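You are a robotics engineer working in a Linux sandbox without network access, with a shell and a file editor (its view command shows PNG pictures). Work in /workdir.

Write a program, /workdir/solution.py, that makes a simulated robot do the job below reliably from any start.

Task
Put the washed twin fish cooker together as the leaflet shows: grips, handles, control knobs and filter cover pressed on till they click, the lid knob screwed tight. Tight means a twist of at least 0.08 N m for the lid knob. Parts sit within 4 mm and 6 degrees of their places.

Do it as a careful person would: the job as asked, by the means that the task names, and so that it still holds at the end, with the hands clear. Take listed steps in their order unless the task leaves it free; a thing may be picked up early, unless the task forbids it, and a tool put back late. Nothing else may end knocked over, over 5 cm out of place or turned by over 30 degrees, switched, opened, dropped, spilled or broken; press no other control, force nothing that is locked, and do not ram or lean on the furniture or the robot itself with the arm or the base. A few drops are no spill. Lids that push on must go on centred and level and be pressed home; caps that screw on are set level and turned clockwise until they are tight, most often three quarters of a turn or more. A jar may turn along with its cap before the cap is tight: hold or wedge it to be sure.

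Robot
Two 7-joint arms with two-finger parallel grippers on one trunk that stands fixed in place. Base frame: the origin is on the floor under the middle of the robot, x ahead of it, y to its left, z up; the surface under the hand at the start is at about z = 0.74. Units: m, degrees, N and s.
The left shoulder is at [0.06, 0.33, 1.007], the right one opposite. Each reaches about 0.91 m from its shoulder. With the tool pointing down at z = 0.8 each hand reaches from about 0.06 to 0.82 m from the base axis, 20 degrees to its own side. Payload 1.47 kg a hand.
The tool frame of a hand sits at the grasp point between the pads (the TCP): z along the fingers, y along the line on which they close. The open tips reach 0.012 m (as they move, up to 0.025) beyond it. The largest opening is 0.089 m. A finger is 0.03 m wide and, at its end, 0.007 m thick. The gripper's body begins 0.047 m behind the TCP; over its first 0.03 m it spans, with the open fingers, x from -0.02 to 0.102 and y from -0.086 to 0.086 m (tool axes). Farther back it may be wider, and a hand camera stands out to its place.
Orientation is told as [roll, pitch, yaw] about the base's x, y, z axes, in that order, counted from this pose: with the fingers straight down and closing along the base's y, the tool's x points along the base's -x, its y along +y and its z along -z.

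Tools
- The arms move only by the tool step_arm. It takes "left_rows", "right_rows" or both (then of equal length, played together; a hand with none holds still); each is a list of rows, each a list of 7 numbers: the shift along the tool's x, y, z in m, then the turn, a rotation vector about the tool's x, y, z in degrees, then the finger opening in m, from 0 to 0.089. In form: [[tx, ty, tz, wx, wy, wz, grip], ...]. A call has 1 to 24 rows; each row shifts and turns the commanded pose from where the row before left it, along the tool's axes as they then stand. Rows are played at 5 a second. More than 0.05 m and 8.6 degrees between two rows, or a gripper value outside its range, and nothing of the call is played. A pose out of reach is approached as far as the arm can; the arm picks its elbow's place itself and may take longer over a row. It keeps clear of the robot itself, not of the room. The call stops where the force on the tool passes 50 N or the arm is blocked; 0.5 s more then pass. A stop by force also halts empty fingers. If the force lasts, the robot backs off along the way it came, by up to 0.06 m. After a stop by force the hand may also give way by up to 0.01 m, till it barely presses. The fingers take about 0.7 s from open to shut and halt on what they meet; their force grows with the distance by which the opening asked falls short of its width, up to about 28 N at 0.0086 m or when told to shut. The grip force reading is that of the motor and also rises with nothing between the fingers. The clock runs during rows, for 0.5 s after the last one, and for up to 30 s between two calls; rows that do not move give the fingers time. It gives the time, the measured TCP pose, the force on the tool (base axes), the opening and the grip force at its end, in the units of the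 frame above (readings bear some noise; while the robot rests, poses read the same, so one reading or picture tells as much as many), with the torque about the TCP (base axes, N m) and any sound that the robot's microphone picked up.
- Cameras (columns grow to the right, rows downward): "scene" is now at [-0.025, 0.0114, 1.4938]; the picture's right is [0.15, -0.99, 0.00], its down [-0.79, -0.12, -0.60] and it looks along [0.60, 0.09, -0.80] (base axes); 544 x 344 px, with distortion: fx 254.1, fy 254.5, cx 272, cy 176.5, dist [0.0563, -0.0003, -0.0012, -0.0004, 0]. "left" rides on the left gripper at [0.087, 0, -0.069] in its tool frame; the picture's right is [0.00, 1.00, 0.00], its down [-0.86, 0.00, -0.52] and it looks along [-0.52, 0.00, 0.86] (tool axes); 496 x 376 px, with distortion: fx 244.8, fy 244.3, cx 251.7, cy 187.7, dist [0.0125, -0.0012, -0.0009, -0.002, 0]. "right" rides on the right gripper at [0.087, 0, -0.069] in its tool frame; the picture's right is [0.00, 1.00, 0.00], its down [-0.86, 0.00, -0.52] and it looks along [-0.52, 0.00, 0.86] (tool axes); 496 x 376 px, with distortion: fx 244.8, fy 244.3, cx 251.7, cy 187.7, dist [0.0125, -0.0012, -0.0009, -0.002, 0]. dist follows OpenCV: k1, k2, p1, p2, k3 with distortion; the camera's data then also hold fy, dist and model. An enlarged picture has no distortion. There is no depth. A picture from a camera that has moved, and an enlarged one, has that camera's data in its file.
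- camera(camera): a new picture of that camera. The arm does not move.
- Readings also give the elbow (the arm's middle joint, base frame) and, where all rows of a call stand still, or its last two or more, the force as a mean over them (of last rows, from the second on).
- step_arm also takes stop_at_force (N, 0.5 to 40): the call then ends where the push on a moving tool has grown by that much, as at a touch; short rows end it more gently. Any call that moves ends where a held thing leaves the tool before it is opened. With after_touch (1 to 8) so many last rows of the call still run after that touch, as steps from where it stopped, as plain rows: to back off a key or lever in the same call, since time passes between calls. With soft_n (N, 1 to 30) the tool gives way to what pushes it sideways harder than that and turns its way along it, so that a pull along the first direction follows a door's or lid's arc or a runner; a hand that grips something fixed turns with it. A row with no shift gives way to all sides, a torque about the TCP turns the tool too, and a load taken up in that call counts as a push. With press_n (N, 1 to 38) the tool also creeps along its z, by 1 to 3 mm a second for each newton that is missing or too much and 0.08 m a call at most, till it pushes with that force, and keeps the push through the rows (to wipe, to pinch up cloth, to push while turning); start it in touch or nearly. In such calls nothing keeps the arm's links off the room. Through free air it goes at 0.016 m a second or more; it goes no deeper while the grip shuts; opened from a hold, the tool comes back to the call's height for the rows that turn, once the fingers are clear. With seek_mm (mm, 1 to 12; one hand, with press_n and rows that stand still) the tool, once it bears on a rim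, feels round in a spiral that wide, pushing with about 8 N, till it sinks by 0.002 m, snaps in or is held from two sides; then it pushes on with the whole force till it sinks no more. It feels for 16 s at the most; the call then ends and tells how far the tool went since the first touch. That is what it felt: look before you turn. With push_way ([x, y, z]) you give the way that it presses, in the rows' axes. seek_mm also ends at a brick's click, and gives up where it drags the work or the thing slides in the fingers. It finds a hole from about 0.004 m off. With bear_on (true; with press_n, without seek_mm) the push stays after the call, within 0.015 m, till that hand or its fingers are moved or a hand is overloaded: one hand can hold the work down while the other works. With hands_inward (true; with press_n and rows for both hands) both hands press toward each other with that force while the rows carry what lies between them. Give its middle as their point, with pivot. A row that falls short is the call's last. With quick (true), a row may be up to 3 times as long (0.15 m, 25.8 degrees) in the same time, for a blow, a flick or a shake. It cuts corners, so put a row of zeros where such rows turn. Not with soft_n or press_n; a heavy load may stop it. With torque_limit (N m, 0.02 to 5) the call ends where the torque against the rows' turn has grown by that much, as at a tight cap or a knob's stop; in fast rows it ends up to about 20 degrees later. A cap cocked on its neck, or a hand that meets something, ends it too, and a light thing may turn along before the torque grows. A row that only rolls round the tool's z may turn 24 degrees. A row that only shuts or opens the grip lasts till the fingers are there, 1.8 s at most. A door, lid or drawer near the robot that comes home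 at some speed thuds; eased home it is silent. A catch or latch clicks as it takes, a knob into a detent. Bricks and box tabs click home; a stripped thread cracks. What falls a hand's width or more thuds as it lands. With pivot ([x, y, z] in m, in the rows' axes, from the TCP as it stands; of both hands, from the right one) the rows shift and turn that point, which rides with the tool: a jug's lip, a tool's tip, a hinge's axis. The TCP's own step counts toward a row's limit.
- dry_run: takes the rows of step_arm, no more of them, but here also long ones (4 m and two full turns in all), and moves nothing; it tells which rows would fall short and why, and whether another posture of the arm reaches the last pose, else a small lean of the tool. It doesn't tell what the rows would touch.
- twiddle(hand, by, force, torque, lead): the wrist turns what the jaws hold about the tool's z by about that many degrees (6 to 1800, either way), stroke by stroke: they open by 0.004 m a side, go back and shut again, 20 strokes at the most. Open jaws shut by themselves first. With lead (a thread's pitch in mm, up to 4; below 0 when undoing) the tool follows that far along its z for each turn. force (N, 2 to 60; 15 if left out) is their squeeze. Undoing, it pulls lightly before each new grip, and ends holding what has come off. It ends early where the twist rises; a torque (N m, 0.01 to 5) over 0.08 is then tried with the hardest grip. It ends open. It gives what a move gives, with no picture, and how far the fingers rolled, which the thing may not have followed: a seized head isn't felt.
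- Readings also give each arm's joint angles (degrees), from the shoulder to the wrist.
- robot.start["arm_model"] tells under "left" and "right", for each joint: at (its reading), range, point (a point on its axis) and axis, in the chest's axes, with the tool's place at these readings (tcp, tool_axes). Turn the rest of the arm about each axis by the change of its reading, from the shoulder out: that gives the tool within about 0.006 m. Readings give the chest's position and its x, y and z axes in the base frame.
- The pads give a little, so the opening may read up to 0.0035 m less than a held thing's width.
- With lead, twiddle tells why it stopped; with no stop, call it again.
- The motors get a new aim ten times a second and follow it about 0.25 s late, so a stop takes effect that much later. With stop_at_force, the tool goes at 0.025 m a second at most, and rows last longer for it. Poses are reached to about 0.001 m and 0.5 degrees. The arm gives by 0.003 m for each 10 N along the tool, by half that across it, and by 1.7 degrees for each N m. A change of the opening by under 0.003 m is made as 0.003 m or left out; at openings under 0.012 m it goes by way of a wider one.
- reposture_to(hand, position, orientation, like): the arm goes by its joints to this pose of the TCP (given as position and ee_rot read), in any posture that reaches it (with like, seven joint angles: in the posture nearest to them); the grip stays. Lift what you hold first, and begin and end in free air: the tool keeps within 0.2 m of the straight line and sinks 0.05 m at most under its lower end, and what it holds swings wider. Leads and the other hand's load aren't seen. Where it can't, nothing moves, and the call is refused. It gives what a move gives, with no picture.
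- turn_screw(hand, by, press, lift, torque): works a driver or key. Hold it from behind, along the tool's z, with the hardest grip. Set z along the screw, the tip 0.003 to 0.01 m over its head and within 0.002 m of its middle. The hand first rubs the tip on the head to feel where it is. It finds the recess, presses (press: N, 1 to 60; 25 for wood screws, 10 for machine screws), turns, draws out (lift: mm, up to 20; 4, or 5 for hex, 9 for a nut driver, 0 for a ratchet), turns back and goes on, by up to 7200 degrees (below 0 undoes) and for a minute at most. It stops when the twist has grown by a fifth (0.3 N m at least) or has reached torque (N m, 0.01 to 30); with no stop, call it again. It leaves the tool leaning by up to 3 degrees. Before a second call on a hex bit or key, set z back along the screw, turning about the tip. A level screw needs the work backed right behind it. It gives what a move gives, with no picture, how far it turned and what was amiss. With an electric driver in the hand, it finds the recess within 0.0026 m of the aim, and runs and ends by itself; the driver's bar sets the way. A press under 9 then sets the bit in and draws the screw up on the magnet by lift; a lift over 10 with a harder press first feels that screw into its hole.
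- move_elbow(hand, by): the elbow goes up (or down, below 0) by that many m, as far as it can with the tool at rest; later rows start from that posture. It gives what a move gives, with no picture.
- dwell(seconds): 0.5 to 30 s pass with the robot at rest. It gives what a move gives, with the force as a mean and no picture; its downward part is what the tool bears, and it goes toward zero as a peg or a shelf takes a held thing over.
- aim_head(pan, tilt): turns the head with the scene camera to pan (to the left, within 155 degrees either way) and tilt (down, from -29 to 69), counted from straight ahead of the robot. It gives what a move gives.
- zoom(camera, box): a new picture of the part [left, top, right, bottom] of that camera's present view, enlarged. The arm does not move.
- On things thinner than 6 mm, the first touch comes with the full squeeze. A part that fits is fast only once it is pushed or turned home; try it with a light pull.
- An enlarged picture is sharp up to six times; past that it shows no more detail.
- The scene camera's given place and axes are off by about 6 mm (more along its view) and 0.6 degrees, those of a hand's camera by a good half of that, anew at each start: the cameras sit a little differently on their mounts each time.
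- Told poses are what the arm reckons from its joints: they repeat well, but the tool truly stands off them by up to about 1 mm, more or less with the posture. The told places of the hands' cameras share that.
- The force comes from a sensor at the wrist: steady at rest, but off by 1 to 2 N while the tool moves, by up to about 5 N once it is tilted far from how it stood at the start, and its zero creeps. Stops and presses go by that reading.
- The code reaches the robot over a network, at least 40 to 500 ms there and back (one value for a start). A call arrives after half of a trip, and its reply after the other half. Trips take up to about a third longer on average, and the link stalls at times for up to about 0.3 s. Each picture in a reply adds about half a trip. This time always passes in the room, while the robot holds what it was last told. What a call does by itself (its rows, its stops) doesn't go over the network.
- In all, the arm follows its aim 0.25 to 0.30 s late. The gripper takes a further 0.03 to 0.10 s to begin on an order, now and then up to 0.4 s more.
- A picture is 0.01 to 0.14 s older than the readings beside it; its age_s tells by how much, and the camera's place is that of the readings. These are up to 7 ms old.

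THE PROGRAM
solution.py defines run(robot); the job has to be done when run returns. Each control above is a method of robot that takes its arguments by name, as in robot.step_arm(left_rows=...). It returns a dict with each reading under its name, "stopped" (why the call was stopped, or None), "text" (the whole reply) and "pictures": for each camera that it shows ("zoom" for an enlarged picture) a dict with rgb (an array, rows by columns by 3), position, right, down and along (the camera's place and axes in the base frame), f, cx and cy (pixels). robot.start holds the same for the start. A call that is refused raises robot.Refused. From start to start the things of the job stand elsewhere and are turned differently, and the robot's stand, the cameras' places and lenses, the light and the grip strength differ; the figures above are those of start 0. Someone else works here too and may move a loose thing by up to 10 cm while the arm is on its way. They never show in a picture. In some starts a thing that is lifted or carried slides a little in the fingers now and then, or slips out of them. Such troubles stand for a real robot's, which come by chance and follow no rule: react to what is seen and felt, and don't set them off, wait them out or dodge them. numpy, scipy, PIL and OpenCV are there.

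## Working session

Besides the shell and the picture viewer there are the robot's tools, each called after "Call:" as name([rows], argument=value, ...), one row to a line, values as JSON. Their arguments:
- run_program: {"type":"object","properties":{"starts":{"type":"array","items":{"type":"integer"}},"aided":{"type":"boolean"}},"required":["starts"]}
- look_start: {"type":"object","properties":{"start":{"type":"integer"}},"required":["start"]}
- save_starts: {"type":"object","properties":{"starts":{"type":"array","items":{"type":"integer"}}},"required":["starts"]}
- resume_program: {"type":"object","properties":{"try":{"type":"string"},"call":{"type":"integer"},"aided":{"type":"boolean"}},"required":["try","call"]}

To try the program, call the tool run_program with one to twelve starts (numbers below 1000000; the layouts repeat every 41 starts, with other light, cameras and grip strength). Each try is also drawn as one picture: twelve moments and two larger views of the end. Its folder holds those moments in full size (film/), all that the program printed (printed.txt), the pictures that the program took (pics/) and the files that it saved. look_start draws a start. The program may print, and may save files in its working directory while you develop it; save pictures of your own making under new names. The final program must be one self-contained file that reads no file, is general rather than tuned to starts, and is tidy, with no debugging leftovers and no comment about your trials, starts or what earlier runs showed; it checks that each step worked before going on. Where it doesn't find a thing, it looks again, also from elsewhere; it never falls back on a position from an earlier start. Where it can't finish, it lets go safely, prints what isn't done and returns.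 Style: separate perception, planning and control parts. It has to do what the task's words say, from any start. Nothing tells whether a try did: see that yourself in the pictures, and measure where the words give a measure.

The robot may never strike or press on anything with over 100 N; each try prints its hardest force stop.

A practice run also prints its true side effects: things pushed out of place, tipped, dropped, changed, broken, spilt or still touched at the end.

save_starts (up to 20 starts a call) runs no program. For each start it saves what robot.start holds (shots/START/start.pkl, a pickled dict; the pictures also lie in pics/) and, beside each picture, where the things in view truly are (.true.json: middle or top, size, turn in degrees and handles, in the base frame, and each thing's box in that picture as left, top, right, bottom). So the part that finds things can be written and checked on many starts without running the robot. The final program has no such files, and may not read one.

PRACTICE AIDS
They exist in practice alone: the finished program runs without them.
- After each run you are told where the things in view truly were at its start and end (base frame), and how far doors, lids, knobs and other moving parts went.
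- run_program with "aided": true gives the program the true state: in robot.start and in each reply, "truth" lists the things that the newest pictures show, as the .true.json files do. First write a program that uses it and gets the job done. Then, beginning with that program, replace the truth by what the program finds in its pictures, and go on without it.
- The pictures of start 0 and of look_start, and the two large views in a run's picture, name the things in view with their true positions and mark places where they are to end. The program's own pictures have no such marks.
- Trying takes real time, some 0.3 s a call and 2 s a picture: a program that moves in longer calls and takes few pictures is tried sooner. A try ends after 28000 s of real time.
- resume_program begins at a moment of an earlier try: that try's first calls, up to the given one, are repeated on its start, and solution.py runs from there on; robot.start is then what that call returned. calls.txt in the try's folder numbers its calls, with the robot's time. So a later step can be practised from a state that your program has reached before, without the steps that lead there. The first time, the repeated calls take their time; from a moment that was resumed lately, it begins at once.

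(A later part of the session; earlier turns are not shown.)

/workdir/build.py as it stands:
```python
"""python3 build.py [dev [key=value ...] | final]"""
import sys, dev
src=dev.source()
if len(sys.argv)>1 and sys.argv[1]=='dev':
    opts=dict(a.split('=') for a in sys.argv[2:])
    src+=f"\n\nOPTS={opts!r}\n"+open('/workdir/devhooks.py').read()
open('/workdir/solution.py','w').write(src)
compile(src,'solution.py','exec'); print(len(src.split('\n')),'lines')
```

```bash
cd /workdir && wc -l src/*.py devhooks.py build.py && cat src/i_job.py
```

```text
   154 src/a_geometry.py
   104 src/b_shape.py
   394 src/c_parts.py
   274 src/d_vision.py
   238 src/e_search.py
   156 src/f_arm.py
   375 src/g_plan.py
   157 src/h_control.py
   410 src/i_job.py
   103 devhooks.py
     8 build.py
  2373 total


# ======================================================================================
# The job
# ======================================================================================


class Crew:
    """The two hands, what is known of the room, and moves along planned routes."""

    def __init__(self, robot):
        self.link, self.scene = Link(robot), Scene()
        self.left = Hand(self.link, "left", (0, 15, -15), (0.41, 0.29, 0.15), 20)
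        self.right = Hand(self.link, "right", (20, 35, 5), (0.44, 0.09, 0.55), 90)
        self.planner = Planner(self.scene, [self.left, self.right])

    def route(self, hand, goal):
        legs = self.planner.router(hand).route(hand.joints, hand.pose, goal)
        if not legs:
            raise Setback(f"the {hand.side} hand has no safe route")
        return legs

    def go(self, hand, goal):
        hand.travel(self.route(hand, goal))

    def park(self, hand):
        if not alike(hand.pose, hand.home, 0.01, 5):
            self.go(hand, hand.home)

    def make_way_for(self, hand):
        self.park(self.planner.other(hand))


class Lookout:
    """Takes the cameras to where they can see, and keeps the scene up to date."""

    EYES = {"right": [(0.70, -0.04), (0.68, -0.30), (0.42, -0.26)],
            "left": [(0.42, 0.04), (0.62, 0.25), (0.38, 0.50), (0.60, 0.64), (0.44, 0.78)]}
    EYE_HEIGHT = 1.19
    AREA = (0.1, -0.65), (1.0, 1.05)

    def __init__(self, crew):
        self.crew, self.scene = crew, crew.scene

    def head_view(self, picture=None):
        picture = picture or self.crew.link.picture("scene")
        return View(picture, Camera(picture, np.eye(4)), np.eye(4))

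    def find_table(self):
        views = [self.head_view(self.crew.link.readings["pictures"]["scene"])]
        for pan in (0, -20, 20, 0):
            self.scene.find([TABLE], views, (0, -1), (1.4, 1.4), 6 * MM)
            for table in self.scene.all(TABLE):
                self.scene.fixtures += [Thing(WALL, table.pose), Thing(UNSEEN, table.pose)]
                return
            self.crew.link.call("aim_head", pan=pan, tilt=50)
            views.append(self.head_view())
        raise Setback("the table can't be made out")

    def view_from(self, hand, eye):
        """Views straight down from a point, if the hand's camera can get there."""
        tool = hand.arm.facing_out(eye, 28)
        try:
            self.crew.go(hand, shifted(tool, eye - apply(tool, hand.camera.pose[:3, 3])))
        except Setback:
            return []
        return [hand.look(), hand.look(eye * (1, 1, 0) + TABLE_TOP * UP + 0.19 * np.array([(1, 0, 0), (-1, 0, 0)]))]

    def sweep(self, shift=(0, 0, 0)):
        """Views of the whole table."""
        views = []
        for hand in (self.crew.right, self.crew.left):
            self.crew.make_way_for(hand)
            for eye in self.EYES[hand.side]:
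                views += self.view_from(hand, np.array([*eye, self.EYE_HEIGHT]) + shift)
        return views

    def survey(self):
        """Finds everything on the table and calibrates the hands' cameras on it."""
        scene, views = self.scene, []
        self.find_table()
        for shift in ((0, 0, 0), (-0.05, 0.06, -0.06), (0.04, 0.1, -0.04)):
            views += self.sweep(shift)
            for hand in self.crew.planner.hands:
                calibrate_on_fingers(hand.camera, [view for view in views if view.camera is hand.camera and view.whole])
            for view in views:
                view.place()
            scene.find(PARTS, views, *self.AREA, 3 * MM)
            if all(len(scene.all(kind)) == kind.count for kind in PARTS):
                break
        if not scene.all(HOUSING):
            raise Setback("the housing can't be found")
        overview = [view for view in views if view.whole] + [self.head_view()]
        scene.find([WIDE_MAT, NARROW_MAT], overview, (0, -0.8), (1.1, 1.2), 5 * MM)
        scene.find([LEAFLET], overview, (0.55, -0.8), (1.3, 1.2), 5 * MM)
        scene.fixtures = [thing for thing in scene.fixtures if thing.kind is not UNSEEN]
        self.calibrate(views)
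        scene.fixtures += [Thing(STAND, heater.pose) for heater in scene.all(HEATER)]

    def calibrate(self, views):
        """Adds views of the housing from all round, and fits the cameras along with the parts."""
        scene, hand, housing = self.scene, self.crew.left, self.scene.all(HOUSING)[0]
        for spin in (-120, -40, 40, 120):
            self.crew.go(hand, hand.arm.facing_out(housing.pose[:3, 3] + 0.26 * UP, 8, spin))
            views.append(hand.look())
        scene.calibrate(views)

    def check_on(self, hand, thing):
        """Looks for a thing from where the hand is, then from higher up, then all over the table."""
        score = self.scene.refind(thing, [hand.look(), hand.look(thing.corners)], 0.12)
        if score < Scene.SURE and not hand.load:
            eye = np.r_[thing.middle[:2], self.EYE_HEIGHT - 0.06]
            views = self.view_from(hand, eye + 0.05 * unit((hand.arm.shoulder - eye) * (1, 1, 0)))
            score = self.scene.refind(thing, views, 0.2) if views else score
            if score < Scene.SURE:
                score = self.scene.refind(thing, self.sweep(), 0.6)
        if score < Scene.SURE:
            raise Setback(f"the {thing.kind.name} can't be found")
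        return score


class Fitter:
    """Takes the parts to their seats and fastens them."""

    def __init__(self, crew, lookout):
        self.crew, self.lookout, self.scene, self.planner = crew, lookout, crew.scene, crew.planner
        self.mounted, self.fallback = [], None

    def mount(self, step):
        """Does one step of the leaflet."""
        base = [thing for thing in self.scene.all(HOUSING) + self.mounted if thing.kind is step.base][step.which]
        loose = [thing for thing in self.scene.all(step.part) if thing not in self.mounted]
        if not loose:
            raise Setback(f"the {step.part.name} can't be found")
        thing = min(loose, key=lambda thing: np.linalg.norm(thing.middle - self.crew.left.arm.shoulder))
        moves = setbacks = 0
        while thing not in self.mounted:
            try:
                if moves > 8:
                    raise Setback(f"the {thing.kind.name} doesn't get to its seat")
                moves += self.advance(thing, step, base, moves < 2)
            except Setback:
                setbacks += 1
                self.recover()
                if setbacks > 5:
                    raise
                self.look_again(thing)

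    def advance(self, thing, step, base, choosy):
        """Makes one transfer, unless the thing isn't where the plan has it."""
        seat = base.pose @ pose(np.array(step.seat) * MM)
        plan = self.planner.transfer(thing, step, seat, choosy)
        thing.seat = inverse(base.pose) @ raised(plan.place, -step.drop * MM)
        if not self.take(plan, thing):
            return 0.3
        if plan.taken_by:
            plan = self.pass_on(plan, thing, step, seat)
        if plan.final:
            self.install(plan, thing, step, base)
        else:
            self.put_down(plan, thing)
        return 1

    def recover(self):
        """Leaves both hands empty and clear, with what they held back where it came from."""
        for hand in self.planner.hands:
            if hand.load and self.holds(self.fallback):
                with contextlib.suppress(Setback):
                    self.put_down(self.fallback, hand.load)
            if hand.load:
                hand.grip(hand.width + 0.012)
                hand.hold(None)
            if hand.pose[2, 3] < 0.95:
                with contextlib.suppress(Setback):
                    hand.move(hand.pose @ pose((0, 0, -0.03)), GENTLE, stop_at_force=10)

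    def look_again(self, thing):
        if thing.base is None:
            hand = min(self.planner.hands, key=lambda hand: np.linalg.norm(thing.middle - hand.arm.shoulder))
            self.crew.make_way_for(hand)
            self.lookout.view_from(hand, np.r_[thing.middle[:2], 1.13])
            with contextlib.suppress(Setback):
                self.lookout.check_on(hand, thing)

    @staticmethod
    def holds(plan):
        """Whether the fingers are as far apart as the grasp is wide."""
        return -min(4 * MM, plan.grasp.width / 2) < plan.hand.width - plan.grasp.width < 3 * MM

    def take(self, plan, thing):
        """Grips the thing. False if it isn't where the plan has it."""
        hand, planned = plan.hand, thing.pose
        hover = plan.grasp.hold @ pose((0, 0, -Planner.HOVER))
        self.crew.make_way_for(hand)
        hand.travel(self.crew.route(hand, planned @ hover)[:-1])
        above = hand.pose
        score = self.lookout.check_on(hand, thing)
        if not (alike(thing.pose, planned, 6 * MM, 8) and alike(hand.pose, above, 0.01, 5)):
            return False
        hand.grip(plan.opening)
        planned = thing.pose
        self.crew.go(hand, planned @ hover)
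        if self.scene.measure(thing, [hand.look(thing.corners)]) < 0.5 * score or not alike(thing.pose, planned, 5 * MM, 12):
            raise Setback(f"the {thing.kind.name} isn't where it was")
        hand.move(thing.pose @ hover)
        self.close_on(plan, thing)
        self.fallback = Transfer(hand, plan.grasp, plan.opening, thing.pose)
        return True

    def close_on(self, plan, thing):
        hand, goal = plan.hand, thing.pose @ plan.grasp.hold
        hand.move(goal, GENTLE, stop_at_force=6)
        if alike(hand.pose, goal, 3 * MM, 3):
            hand.grip(0)
            if self.holds(plan):
                return hand.hold(thing)
            hand.grip(plan.opening)
        thing.failed.append(plan.grasp.hold)
        raise Setback(f"the fingers missed the {thing.kind.name}")

    def check_load(self, plan, thing, view):
        """Measures how the thing sits in the fingers."""
        if not self.holds(plan):
            raise Setback(f"the {thing.kind.name} has slipped")
        return fit({thing: doubt_in_hand(thing, plan.hand.pose, plan.hand.width)}, [view], self.scene.parts, WIDE)[thing]

    def release(self, plan, thing, base=None):
        hand = plan.hand
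        hand.grip(min(plan.opening, plan.grasp.width + 8 * MM))
        hand.hold(None)
        thing.attach(base)
        hand.back_off(Planner.HOVER)

    def put_down(self, plan, thing):
        hand = plan.hand
        self.crew.go(hand, raised(plan.place, 0.02) @ inverse(thing.offset))
        self.check_load(plan, thing, hand.look(thing.corners))
        hand.move(raised(plan.place, 0.012) @ inverse(thing.offset), GENTLE, stop_at_force=5)
        if not hand.move(raised(hand.pose, -0.025), CREEP, stop_at_force=4):
            raise Setback(f"nothing bears the {thing.kind.name}")
        self.release(plan, thing)
        thing.pose = pose((*thing.pose[:2, 3], plan.place[2, 3]), plan.place[:3, :3])
        thing.failed.clear()

    def pass_on(self, plan, thing, step, seat):
        """Passes the thing to the other hand. Returns that hand's transfer."""
        giver, taker, take = plan.hand, self.planner.other(plan.hand), plan.taken_by
        taking = Transfer(taker, take, take.width + 0.012, plan.place)
        self.crew.go(giver, plan.place @ inverse(thing.offset))
        self.check_load(plan, thing, giver.look(thing.corners))
        taker.grip(taking.opening)
        for back in (0.1, Planner.HOVER):
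            self.crew.go(taker, thing.pose @ take.hold @ pose((0, 0, -back)))
            view = taker.look(thing.corners)
            view.blockers.append((gripper_boxes(giver.width), giver.pose))
            fit({thing: doubt(2, 2, 2, 2)}, [view], self.scene.parts, WIDE)
        taker.move(thing.pose @ take.hold @ pose((0, 0, -Planner.HOVER)))
        self.close_on(taking, thing)
        giver.grip(plan.grasp.width + 0.012)
        giver.hold(None)
        giver.back_off(0.1)
        self.crew.park(giver)
        picks = [(0, take, taking.opening)]
        self.fallback = self.planner.standing(taker, thing, picks, step, self.planner.seatings(thing, step, seat))
        if not self.fallback:
            raise Setback(f"there is no room to stand the {thing.kind.name}")
        return self.fallback

    def install(self, plan, thing, step, base):
        hand, clicks = plan.hand, self.crew.link.clicks
        self.bring(plan, thing, step, base)
        self.land(plan, thing, step, base)
        if step.joint == SCREWS:
            self.screw(plan, thing, base)
        elif step.joint == CLICKS:
            self.click(plan, thing, base, clicks)
        elif not step.drop:
            self.centre(hand, thing, base, thing)
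        if hand.load:
            self.release(plan, thing, base)
        self.inspect(hand, thing, step, base)
        self.mounted.append(thing)

    def aim(self, plan, thing, base, height):
        """Looks at the held thing and its base. Returns the tool's pose that has the thing at a height over its seat."""
        hand = plan.hand
        if not self.holds(plan):
            raise Setback(f"the {thing.kind.name} has slipped")
        view = hand.look(np.vstack([base.corners, thing.corners]))
        if self.scene.gauge([view], base, thing, doubt_in_hand(thing, hand.pose, hand.width))[base.root] < 0.15:
            self.lookout.check_on(hand, base.root)
        return raised(base.pose @ thing.seat, height) @ inverse(thing.offset)

    def bring(self, plan, thing, step, base):
        """Carries the thing to just over its seat."""
        hand, height = plan.hand, step.hover + step.drop * MM
        goal = raised(base.pose @ thing.seat, height) @ inverse(thing.offset)
        for _ in range(3):
            *before, descent = self.crew.route(hand, goal)
            hand.travel(before)
            planned, goal = goal, self.aim(plan, thing, base, height)
            if alike(goal, planned, 0.01, 6):
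                break
        path = goal @ inverse(planned) @ descent.tools
        hand.move(path[0])
        if hand.follow(path, GENTLE, stop_at_force=6):
            raise Setback(f"the {thing.kind.name} met something on its way in")
        if plan.grasp.pinch.slant:
            place = thing.pose
            hand.follow(place @ rolled_holds(plan.grasp), GENTLE)
            thing.pose = place

    def land(self, plan, thing, step, base):
        """Lines the thing up and lowers it till it bears."""
        hand, slanted = plan.hand, bool(plan.grasp.pinch.slant)
        for attempt in range(3):
            for _ in range(0 if slanted else 3):
                goal = self.aim(plan, thing, base, step.hover + step.drop * MM)
                settled = alike(hand.pose, goal, 0.7 * MM, 1)
                hand.move(goal, GENTLE, stop_at_force=6)
                if settled:
                    break
            depth = thing.pose[2, 3] - (base.pose @ thing.seat)[2, 3]
            hand.move(raised(hand.pose, -depth - 4 * MM), CREEP, stop_at_force=7 if slanted else 4)
            if self.is_in(plan, thing, step, base):
                return
            if attempt:
                hand.press(8, seek_mm=5)
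                if self.is_in(plan, thing, step, base):
                    return
            hand.move(raised(hand.pose, 0.01), GENTLE)
        raise Setback(f"the {thing.kind.name} doesn't go in")

    def is_in(self, plan, thing, step, base):
        """Whether the held thing has passed the pins or the rim at the entry of its seat."""
        return thing.pose[2, 3] - (base.pose @ thing.seat)[2, 3] < (step.entry - max(2, 0.35 * (step.entry - step.drop))) * MM

    def centre(self, hand, thing, base, held):
        """Shifts a thing that lies in the cooker to the middle of its seat, by the part that the hand holds."""
        for _ in range(3):
            self.scene.gauge([hand.look()], base, thing, doubt(3, 1.5, 1, 2))
            seat = base.pose @ thing.seat
            now, goal = (flat(*place[:2, 3], 0, yaw_of(place)) for place in (thing.pose, seat))
            if alike(now, goal, 1.0 * MM, 1):
                break
            before = hand.pose
            hand.move(goal @ inverse(now) @ before, CREEP, stop_at_force=6)
            if held is not thing:
                thing.pose = hand.pose @ inverse(before) @ thing.pose

    def click(self, plan, thing, base, clicks):
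        """Presses the thing till it clicks: in the grip at first, then with the fingertips."""
        hand, link = plan.hand, self.crew.link
        for force in (24, 28):
            if link.clicks == clicks:
                hand.press(force, soft_n=2)
        if link.clicks > clicks:
            hand.hold(None)
            thing.attach(base)
            thing.offset = thing.seat
            if base.base:
                self.centre(hand, base, base.base, thing)
            return self.release(plan, thing, base)
        self.release(plan, thing)
        pinch = plan.grasp.pinch
        top = apply(base.pose @ thing.seat, (np.array(pinch.centre) + pinch.height / 2 * UP) * MM)
        tool = pose(top, hand.pose[:3, :3]) @ pose((0, 0, -tip_reach(0)))
        hand.grip(0)
        hand.move(raised(tool, 0.015))
        hand.move(raised(tool, -0.003), CREEP, stop_at_force=4)
        for force in (28, 36):
            if link.clicks == clicks:
                hand.press(force, soft_n=2)
        hand.move(raised(tool, Planner.HOVER))
        if link.clicks == clicks:
            raise Setback(f"the {thing.kind.name} doesn't click")
        thing.attach(base)

    def screw(self, plan, thing, base):
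        """Turns the thing clockwise till it is tight and down on its seat."""
        hand = plan.hand
        hand.press(4)
        tight = any(hand.twiddle(720, 0.15, 1.0) for _ in range(4))
        if not tight or thing.pose[2, 3] - (base.pose @ thing.seat)[2, 3] > 2.5 * MM:
            raise Setback(f"the {thing.kind.name} doesn't get tight on its seat")

    def inspect(self, hand, thing, step, base):
        """Checks that the thing that has been let go sits in its seat."""
        thing.offset = thing.seat
        view = hand.look(np.vstack([base.corners, thing.corners]))
        support = self.scene.gauge([view], base, thing, doubt(3, 1, 1.5, 3))[thing]
        if step.joint == RESTS and (support < 0.15 or not alike(thing.offset, thing.seat, 3 * MM, 4)):
            thing.attach(None)
            raise Setback(f"the {thing.kind.name} doesn't sit in its seat")


def run(robot):
    crew = Crew(robot)
    lookout = Lookout(crew)
    fitter = Fitter(crew, lookout)
    try:
        lookout.survey()
        for step in STEPS:
            fitter.mount(step)
    except (Setback, robot.Refused) as trouble:
        fitter.recover()
        print(f"Stopped: {trouble}. Not mounted:", ", ".join(step.part.name for step in STEPS[len(fitter.mounted):]))
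    for hand in (crew.left, crew.right):
        with contextlib.suppress(Setback):
            crew.park(hand)
```

```bash
cd /workdir && cat src/e_search.py
```

```text
class Chart:
    """Views laid onto level planes over a patch of the room and averaged, for matching outlines seen from above."""

    def __init__(self, views, low, high, cell):
        self.views, self.low, self.cell = views, np.array(low, float), cell
        self.shape = tuple(fft.next_fast_len(int(n)) for n in (np.array(high) - low) / cell)
        self.features = [self._features(view) for view in views]
        self.spectra = {}

    def _features(self, view):
        """For each pixel the doubled heading of its edge and its colour classes, times its weight, and the weight."""
        cell = self.cell * view.f / (view.eye[2] - MAT_TOP)
        image = cv2.GaussianBlur(view.smooth, (0, 0), max(0.3 * cell - 0.5, 0.1))
        slopes = np.stack([cv2.Sobel(image, -1, *order) for order in ((1, 0), (0, 1))], -1) / 8
        energy = (slopes ** 2).sum(-1)
        level = unit(view.gradient(np.indices(view.size).T[:, :, None], slopes)[..., :2]) @ (1, 1j)
        edges = (level ** 2 * energy).mean(2) / (energy.mean(2) + max(0.7, 4 * np.median(energy)))
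        weight = np.zeros(view.size[::-1], np.float32)
        weight[3:-3, 3:-3] = 1
        for boxes, place in view.blockers:
            for pixels, depths in zip(*view.project(apply(place, corners(boxes)))):
                if depths.min() > 0.01:
                    cv2.fillConvexPoly(weight, cv2.convexHull(pixels.astype(np.int32)), 0)
        rays = unit(np.dstack([np.indices(view.size).T - view.centre, np.full_like(weight, view.f)]))
        weight = cv2.erode(weight, np.ones((7, 7))) * np.maximum(-rays @ view.pose[2, :3], 0) ** 3
        layers = np.dstack([2.5 * edges.real, 2.5 * edges.imag, colour_classes(view.rgb, view.white), np.ones_like(weight)])
        return cv2.GaussianBlur((layers * weight[..., None]).astype(np.float32), (0, 0), 0.8 * cell)

    def level(self, z):
        """The mean features on the plane at that height: edges first, then the colour classes."""
        total = 0
        for view, features in zip(self.views, self.features):
            to_room = np.array([[0, self.cell, self.low[0]], [self.cell, 0, self.low[1]], [0, 0, z]])
            to_room[:, 2] -= view.eye
            warp = view.pinhole @ view.pose[:3, :3].T @ to_room
            total = total + cv2.warpPerspective(features, warp, self.shape[::-1], flags=cv2.INTER_LINEAR | cv2.WARP_INVERSE_MAP)
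        mean = total[..., :-1] / (total[..., -1:] + 0.1)
        return [mean[..., 0] + 1j * mean[..., 1], *mean[..., 2:].transpose(2, 0, 1)]

    def matches(self, kind, rest, floor):
        """The poses of a kind of thing that lies in a given way at a given height, the likeliest first."""
        points, weights, layers = template(kind.shape, rest)
        heights = MAT_TOP + np.round((points[:, 2] + floor - MAT_TOP) / (8 * MM)) * 8 * MM
        radius = np.linalg.norm(points[:, :2], axis=1).max()
        span = kind.yaws or (0, kind.period if abs(rest[2, 2]) > 0.99 else 360)
        yaws = np.arange(*span, min(np.degrees(1.7 * self.cell / radius), 12))
        best, best_yaw = np.full(self.shape, -np.inf), np.zeros(self.shape)
        for yaw in yaws:
            spin = np.exp(1j * np.radians(yaw))
            cells = points[:, :2] @ (1, 1j) * spin / self.cell
            cells = np.round([cells.real, cells.imag]).astype(int) % np.array(self.shape)[:, None]
            spectrum = 0
            for z, layer in set(zip(heights, layers)):
                chosen = (heights == z) & (layers == layer)
                stamp = np.zeros(self.shape, np.complex64)
                np.add.at(stamp, tuple(cells[:, chosen]), weights[chosen] * (1 if layer else spin ** 2))
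                if (z, layer) not in self.spectra:
                    self.spectra[z, layer] = fft.fft2(self.level(z)[layer])
                spectrum = spectrum + self.spectra[z, layer] * fft.fft2(stamp).conj()
            score = fft.ifft2(spectrum).real
            best_yaw[score > best], best = yaw, np.maximum(best, score)
        peaks = np.argwhere(best == cv2.dilate(best, np.ones((7, 7))))
        peaks = peaks[np.argsort(-best[tuple(peaks.T)])[:60]]
        return [flat(*(self.low + peak * self.cell), floor, best_yaw[tuple(peak)]) @ rest for peak in peaks]


def resting(kind, angle):
    """The pose of a thing that lies turned about its x axis, with its lowest point at height 0."""
    rotation = turn((1, 0, 0), angle)
    return pose(-UP * (corners(kind.shape.boxes) @ rotation[2]).min(), rotation)


def template(shape, rest):
    """The edge points and spots that show from above, their weights and their layers in a chart."""
    points, weights = [], []
    for eye in itertools.product((-0.08, 0.08), (-0.08, 0.08), (0.6,)):
        rows, local = showing_edges(shape, apply(inverse(rest), eye))[:2]
        points.append(apply(rest, local))
        weights.append(-((rows[:, 3:6] @ rest[:2, :3].T @ (1, 1j)) ** 2))
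    points, weights = np.vstack(points), np.concatenate(weights)
    bands = np.round(points[:, 2] / 0.015).astype(int)
    keep = np.bincount(bands - bands.min(), np.abs(weights))[bands - bands.min()] > 0.015 * np.abs(weights).sum()
    points, weights = points[keep], weights[keep] / np.abs(weights[keep]).sum()
    spots = np.full(len(shape.spots), 0.5 / max(len(shape.spots), 1))
    return (np.vstack([points, apply(rest, shape.spots)]), np.r_[weights, spots],
            np.r_[np.zeros(len(points), int), 1 + shape.colours])


def best_views(thing, views, count):
    """The views that show the thing largest, one for each place of a camera."""
    def size(view):
        return view.shows(thing.corners).mean() * view.f / np.linalg.norm(thing.middle - view.eye)
    chosen = []
    for view in sorted(views, key=size, reverse=True):
        if len(chosen) < count and size(view) > 0 and all(np.linalg.norm(view.eye - v.eye) > 0.01 for v in chosen):
            chosen.append(view)
    return chosen


def turn_to_pointer(knob, views, things):
    """Turns a knob's pose to the line on its top."""
    angles = np.arange(0, 360, 2)
    sines, cosines = np.sin(np.radians(angles)), np.cos(np.radians(angles))
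    local = np.array([np.c_[r * sines, -r * cosines, np.full(len(angles), 17.2)] for r in range(5, 12)])
    points, total = apply(knob.pose, local * MM), np.zeros(len(angles))
    for view in views:
        colours = view.sample(view.smooth, view.project(points)[0])
        sides = [np.roll(colours, steps, 1) - colours for steps in (-11, 11)]
        ridge = np.sqrt(np.maximum(sides[0] * sides[1], 0)).mean(2)
        shown = view.shows(points.reshape(-1, 3), [thing for thing in things if thing is not knob])
        total += np.median(ridge * shown.reshape(ridge.shape), 0)
    total = sum(np.roll(total, steps) for steps in range(-3, 4))
    knob.pose = knob.pose @ flat(0, 0, 0, angles[total.argmax()])


class Scene:
    """What is known about the room: the parts, and the fixtures that are to be left alone."""

    SURE = 0.3

    def __init__(self):
        self.parts, self.fixtures = [], []

    def all(self, kind):
        return [thing for thing in self.parts + self.fixtures if thing.kind is kind]

    def on_table(self, points, margin=0.0):
        table = self.all(TABLE)[0]
        return (np.abs(apply(inverse(table.pose), points)[..., :2]) < table.boxes[0, 1, :2] - margin).all(-1)

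    def floors(self, places, boxes):
        """The height of what lies under the boxes in each of the poses, and whether it is even."""
        outline = rectangle(*np.c_[boxes[:, 0].min(0) - 3 * MM, boxes[:, 1].max(0) + 3 * MM][:2].ravel())
        rim = np.vstack([np.linspace(a, b, 6) for a, b in zip(outline, np.roll(outline, 1, 0))])
        points = np.array([apply(place, np.c_[rim, np.zeros(len(rim))]) for place in places])
        on_mat = np.zeros(points.shape[:2], bool)
        for mat in self.all(WIDE_MAT) + self.all(NARROW_MAT):
            on_mat |= (np.abs(apply(inverse(mat.pose), points)[..., :2]) < mat.boxes[0, 1, :2]).all(-1)
        return np.where(on_mat.any(1), MAT_TOP, TABLE_TOP), on_mat.any(1) == on_mat.all(1)

    def vacant(self, thing):
        """Whether a thing that seems to be seen is over the table, and not where another is known to be."""
        if thing.kind is TABLE:
            return True
        peers = self.all(thing.kind) if thing.kind.fixed else self.parts
        bodies = [(other.boxes, other.pose) for other in peers + self.all(LEAFLET)]
        core = (*thing.middle[:2], thing.corners[:, 2].min()) + np.outer((2 * MM, 7 * MM), UP)
        return self.on_table(thing.middle) and not (bodies and Space(bodies).distance(core).min() < 0)

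    def score(self, thing, support, views):
        return support * (0.3 + 0.7 * colour_match(thing, views, self.parts))

    def sight(self, kind, chart, views, rests=None, floors=None):
        """The best match for a kind of thing that isn't known yet, and its score."""
        best, size = (None, 0.0), np.ptp(kind.shape.boxes[..., :2])
        for angle, floor in itertools.product(rests or kind.rests, floors or [kind.floor]):
            guesses = (Thing(kind, place) for place in chart.matches(kind, resting(kind, angle), floor))
            for thing in itertools.islice(filter(self.vacant, guesses), 4):
                close = best_views(thing, views, 4)
                if kind.fixed:
                    support = fit({thing: doubt(15, 0.3, 0.05, 3)}, close, self.parts, (14, 12, 9, 6, 4, 3))
                else:
                    support = fit({thing: doubt(6, 6, np.degrees(0.008 / size), 8)}, close, self.parts, (8, *WIDE[:-1]))
                score = self.score(thing, support[thing], close)
                if score > best[1] and self.vacant(thing):
                    best = thing, score
        return best

    def find(self, kinds, views, low, high, cell):
        """Looks in the views for those things of the kinds that aren't known yet."""
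        chart = Chart([view for view in views if view.whole], low, high, cell)
        for kind in kinds:
            for _ in range(kind.count - len(self.all(kind))):
                thing, score = self.sight(kind, chart, views)
                if score > (0.1 if kind.fixed else self.SURE):
                    (self.fixtures if kind.fixed else self.parts).append(thing)

    def measure(self, thing, views, reaches=WIDE):
        """Refines the pose of a loose thing, which likely lies flat. Returns how well it matches the views."""
        def grounded(place, floor):
            return raised(place, floor - apply(place, corners(thing.boxes))[..., 2].min())

        free = doubt(4, 3, np.degrees(0.005 / np.ptp(thing.boxes[..., :2])), 6)
        fit({thing: free}, views, self.parts, reaches)
        level = thing.kind.at_rest(thing.pose)
        (floor,), (even,) = self.floors([level], thing.boxes)
        guesses = [(grounded(level, z), doubt(4, 0.2, 0.1, 6), reaches, 0) for z in {floor, floor if even else TABLE_TOP}]
        if not even:
            guesses.append((grounded(thing.pose, TABLE_TOP), free + doubt(9, 0.7, 90, 90), reaches, 0.06))
        share = fit_best(thing, guesses + [(thing.pose, free, NARROW, 0.25)], views, self.parts)
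        if thing.kind.pointer and thing.pose[2, 2] > 0.5:
            turn_to_pointer(thing, views, self.parts)
            share = fit({thing: doubt(1, 0.2, 0.1, 3)}, views, self.parts, NARROW)[thing]
        return self.score(thing, share, views)

    def calibrate(self, views):
        """Fits the cameras of the views, which are known to see their fingers right, along with the parts."""
        for reaches in (WIDE, NARROW):
            doubts = {view.camera: doubt_at_pads(view.camera.pose, np.eye(4), WIDEST, (0.4, 0.4, 0.4), (0.4, 0.4, 0.4))
                      for view in views}
            for part in self.parts:
                self.measure(part, best_views(part, views, 4), reaches)
                if alike(part.pose, part.kind.at_rest(part.pose), MM, 0.5):
                    doubts[part] = doubt(4, 0.3, 0.1, 3)
            fit(doubts, views, self.parts, reaches)

    def refind(self, thing, views, radius):
        """Measures a thing, and looks around it in case that it has been moved. Returns how well it matches."""
        score, everything = self.measure(thing, views), self.parts
        riders = [part for part in self.parts if part.borne_by([thing])]
        size = np.ptp(thing.boxes[..., :2])
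        chart = Chart([view for view in views if view.whole], thing.middle[:2] - radius - size,
                      thing.middle[:2] + radius + size, 3 * MM if size + radius > 0.2 else 2 * MM)
        self.parts = [part for part in everything if part not in riders]
        rival, rival_score = self.sight(merged(thing, riders) if len(riders) > 1 else thing.kind, chart, views)
        self.parts = everything
        if rival_score > max(score + 0.1, self.SURE):
            thing.pose = rival.pose
            score = self.measure(thing, views)
        return score

    def gauge(self, thing, views):
        """Refines the pose of the cooker or of a part in it, which may have been pushed. Returns its share found."""
        place, play = thing.pose, (0.3, 0.3) if thing.base else (0.1, 0.03)
        guesses = [(place, doubt(1, *play, 0.4), NARROW, 0)]
        for shift in ((0, 0, 0), (4, 0, 0), (-4, 0, 0), (0, 4, 0), (0, -4, 0)):
            guesses.append((place @ pose(np.array(shift) * MM), doubt(4, *play, 2), WIDE, 0.08))
        return fit_best(thing, guesses, views, self.parts)

    def gauge_load(self, hand, views):
        """Checks whether what a hand holds has slid or turned between the pads. Returns its share found."""
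        load = hand.load
        firm = doubt_at_pads(load.pose, hand.pose, hand.width, (0.1, 0.1, 0.1), (0.1, 0.1, 0.1))
        loose = doubt_at_pads(load.pose, hand.pose, hand.width, (3, 0.5, 3), (1, 5, 1))
        return fit_best(load, [(load.pose, firm, NARROW, 0), (load.pose, loose, WIDE, 0.1), (load.pose, loose, VAST, 0.15)],
                        views, self.parts)
```

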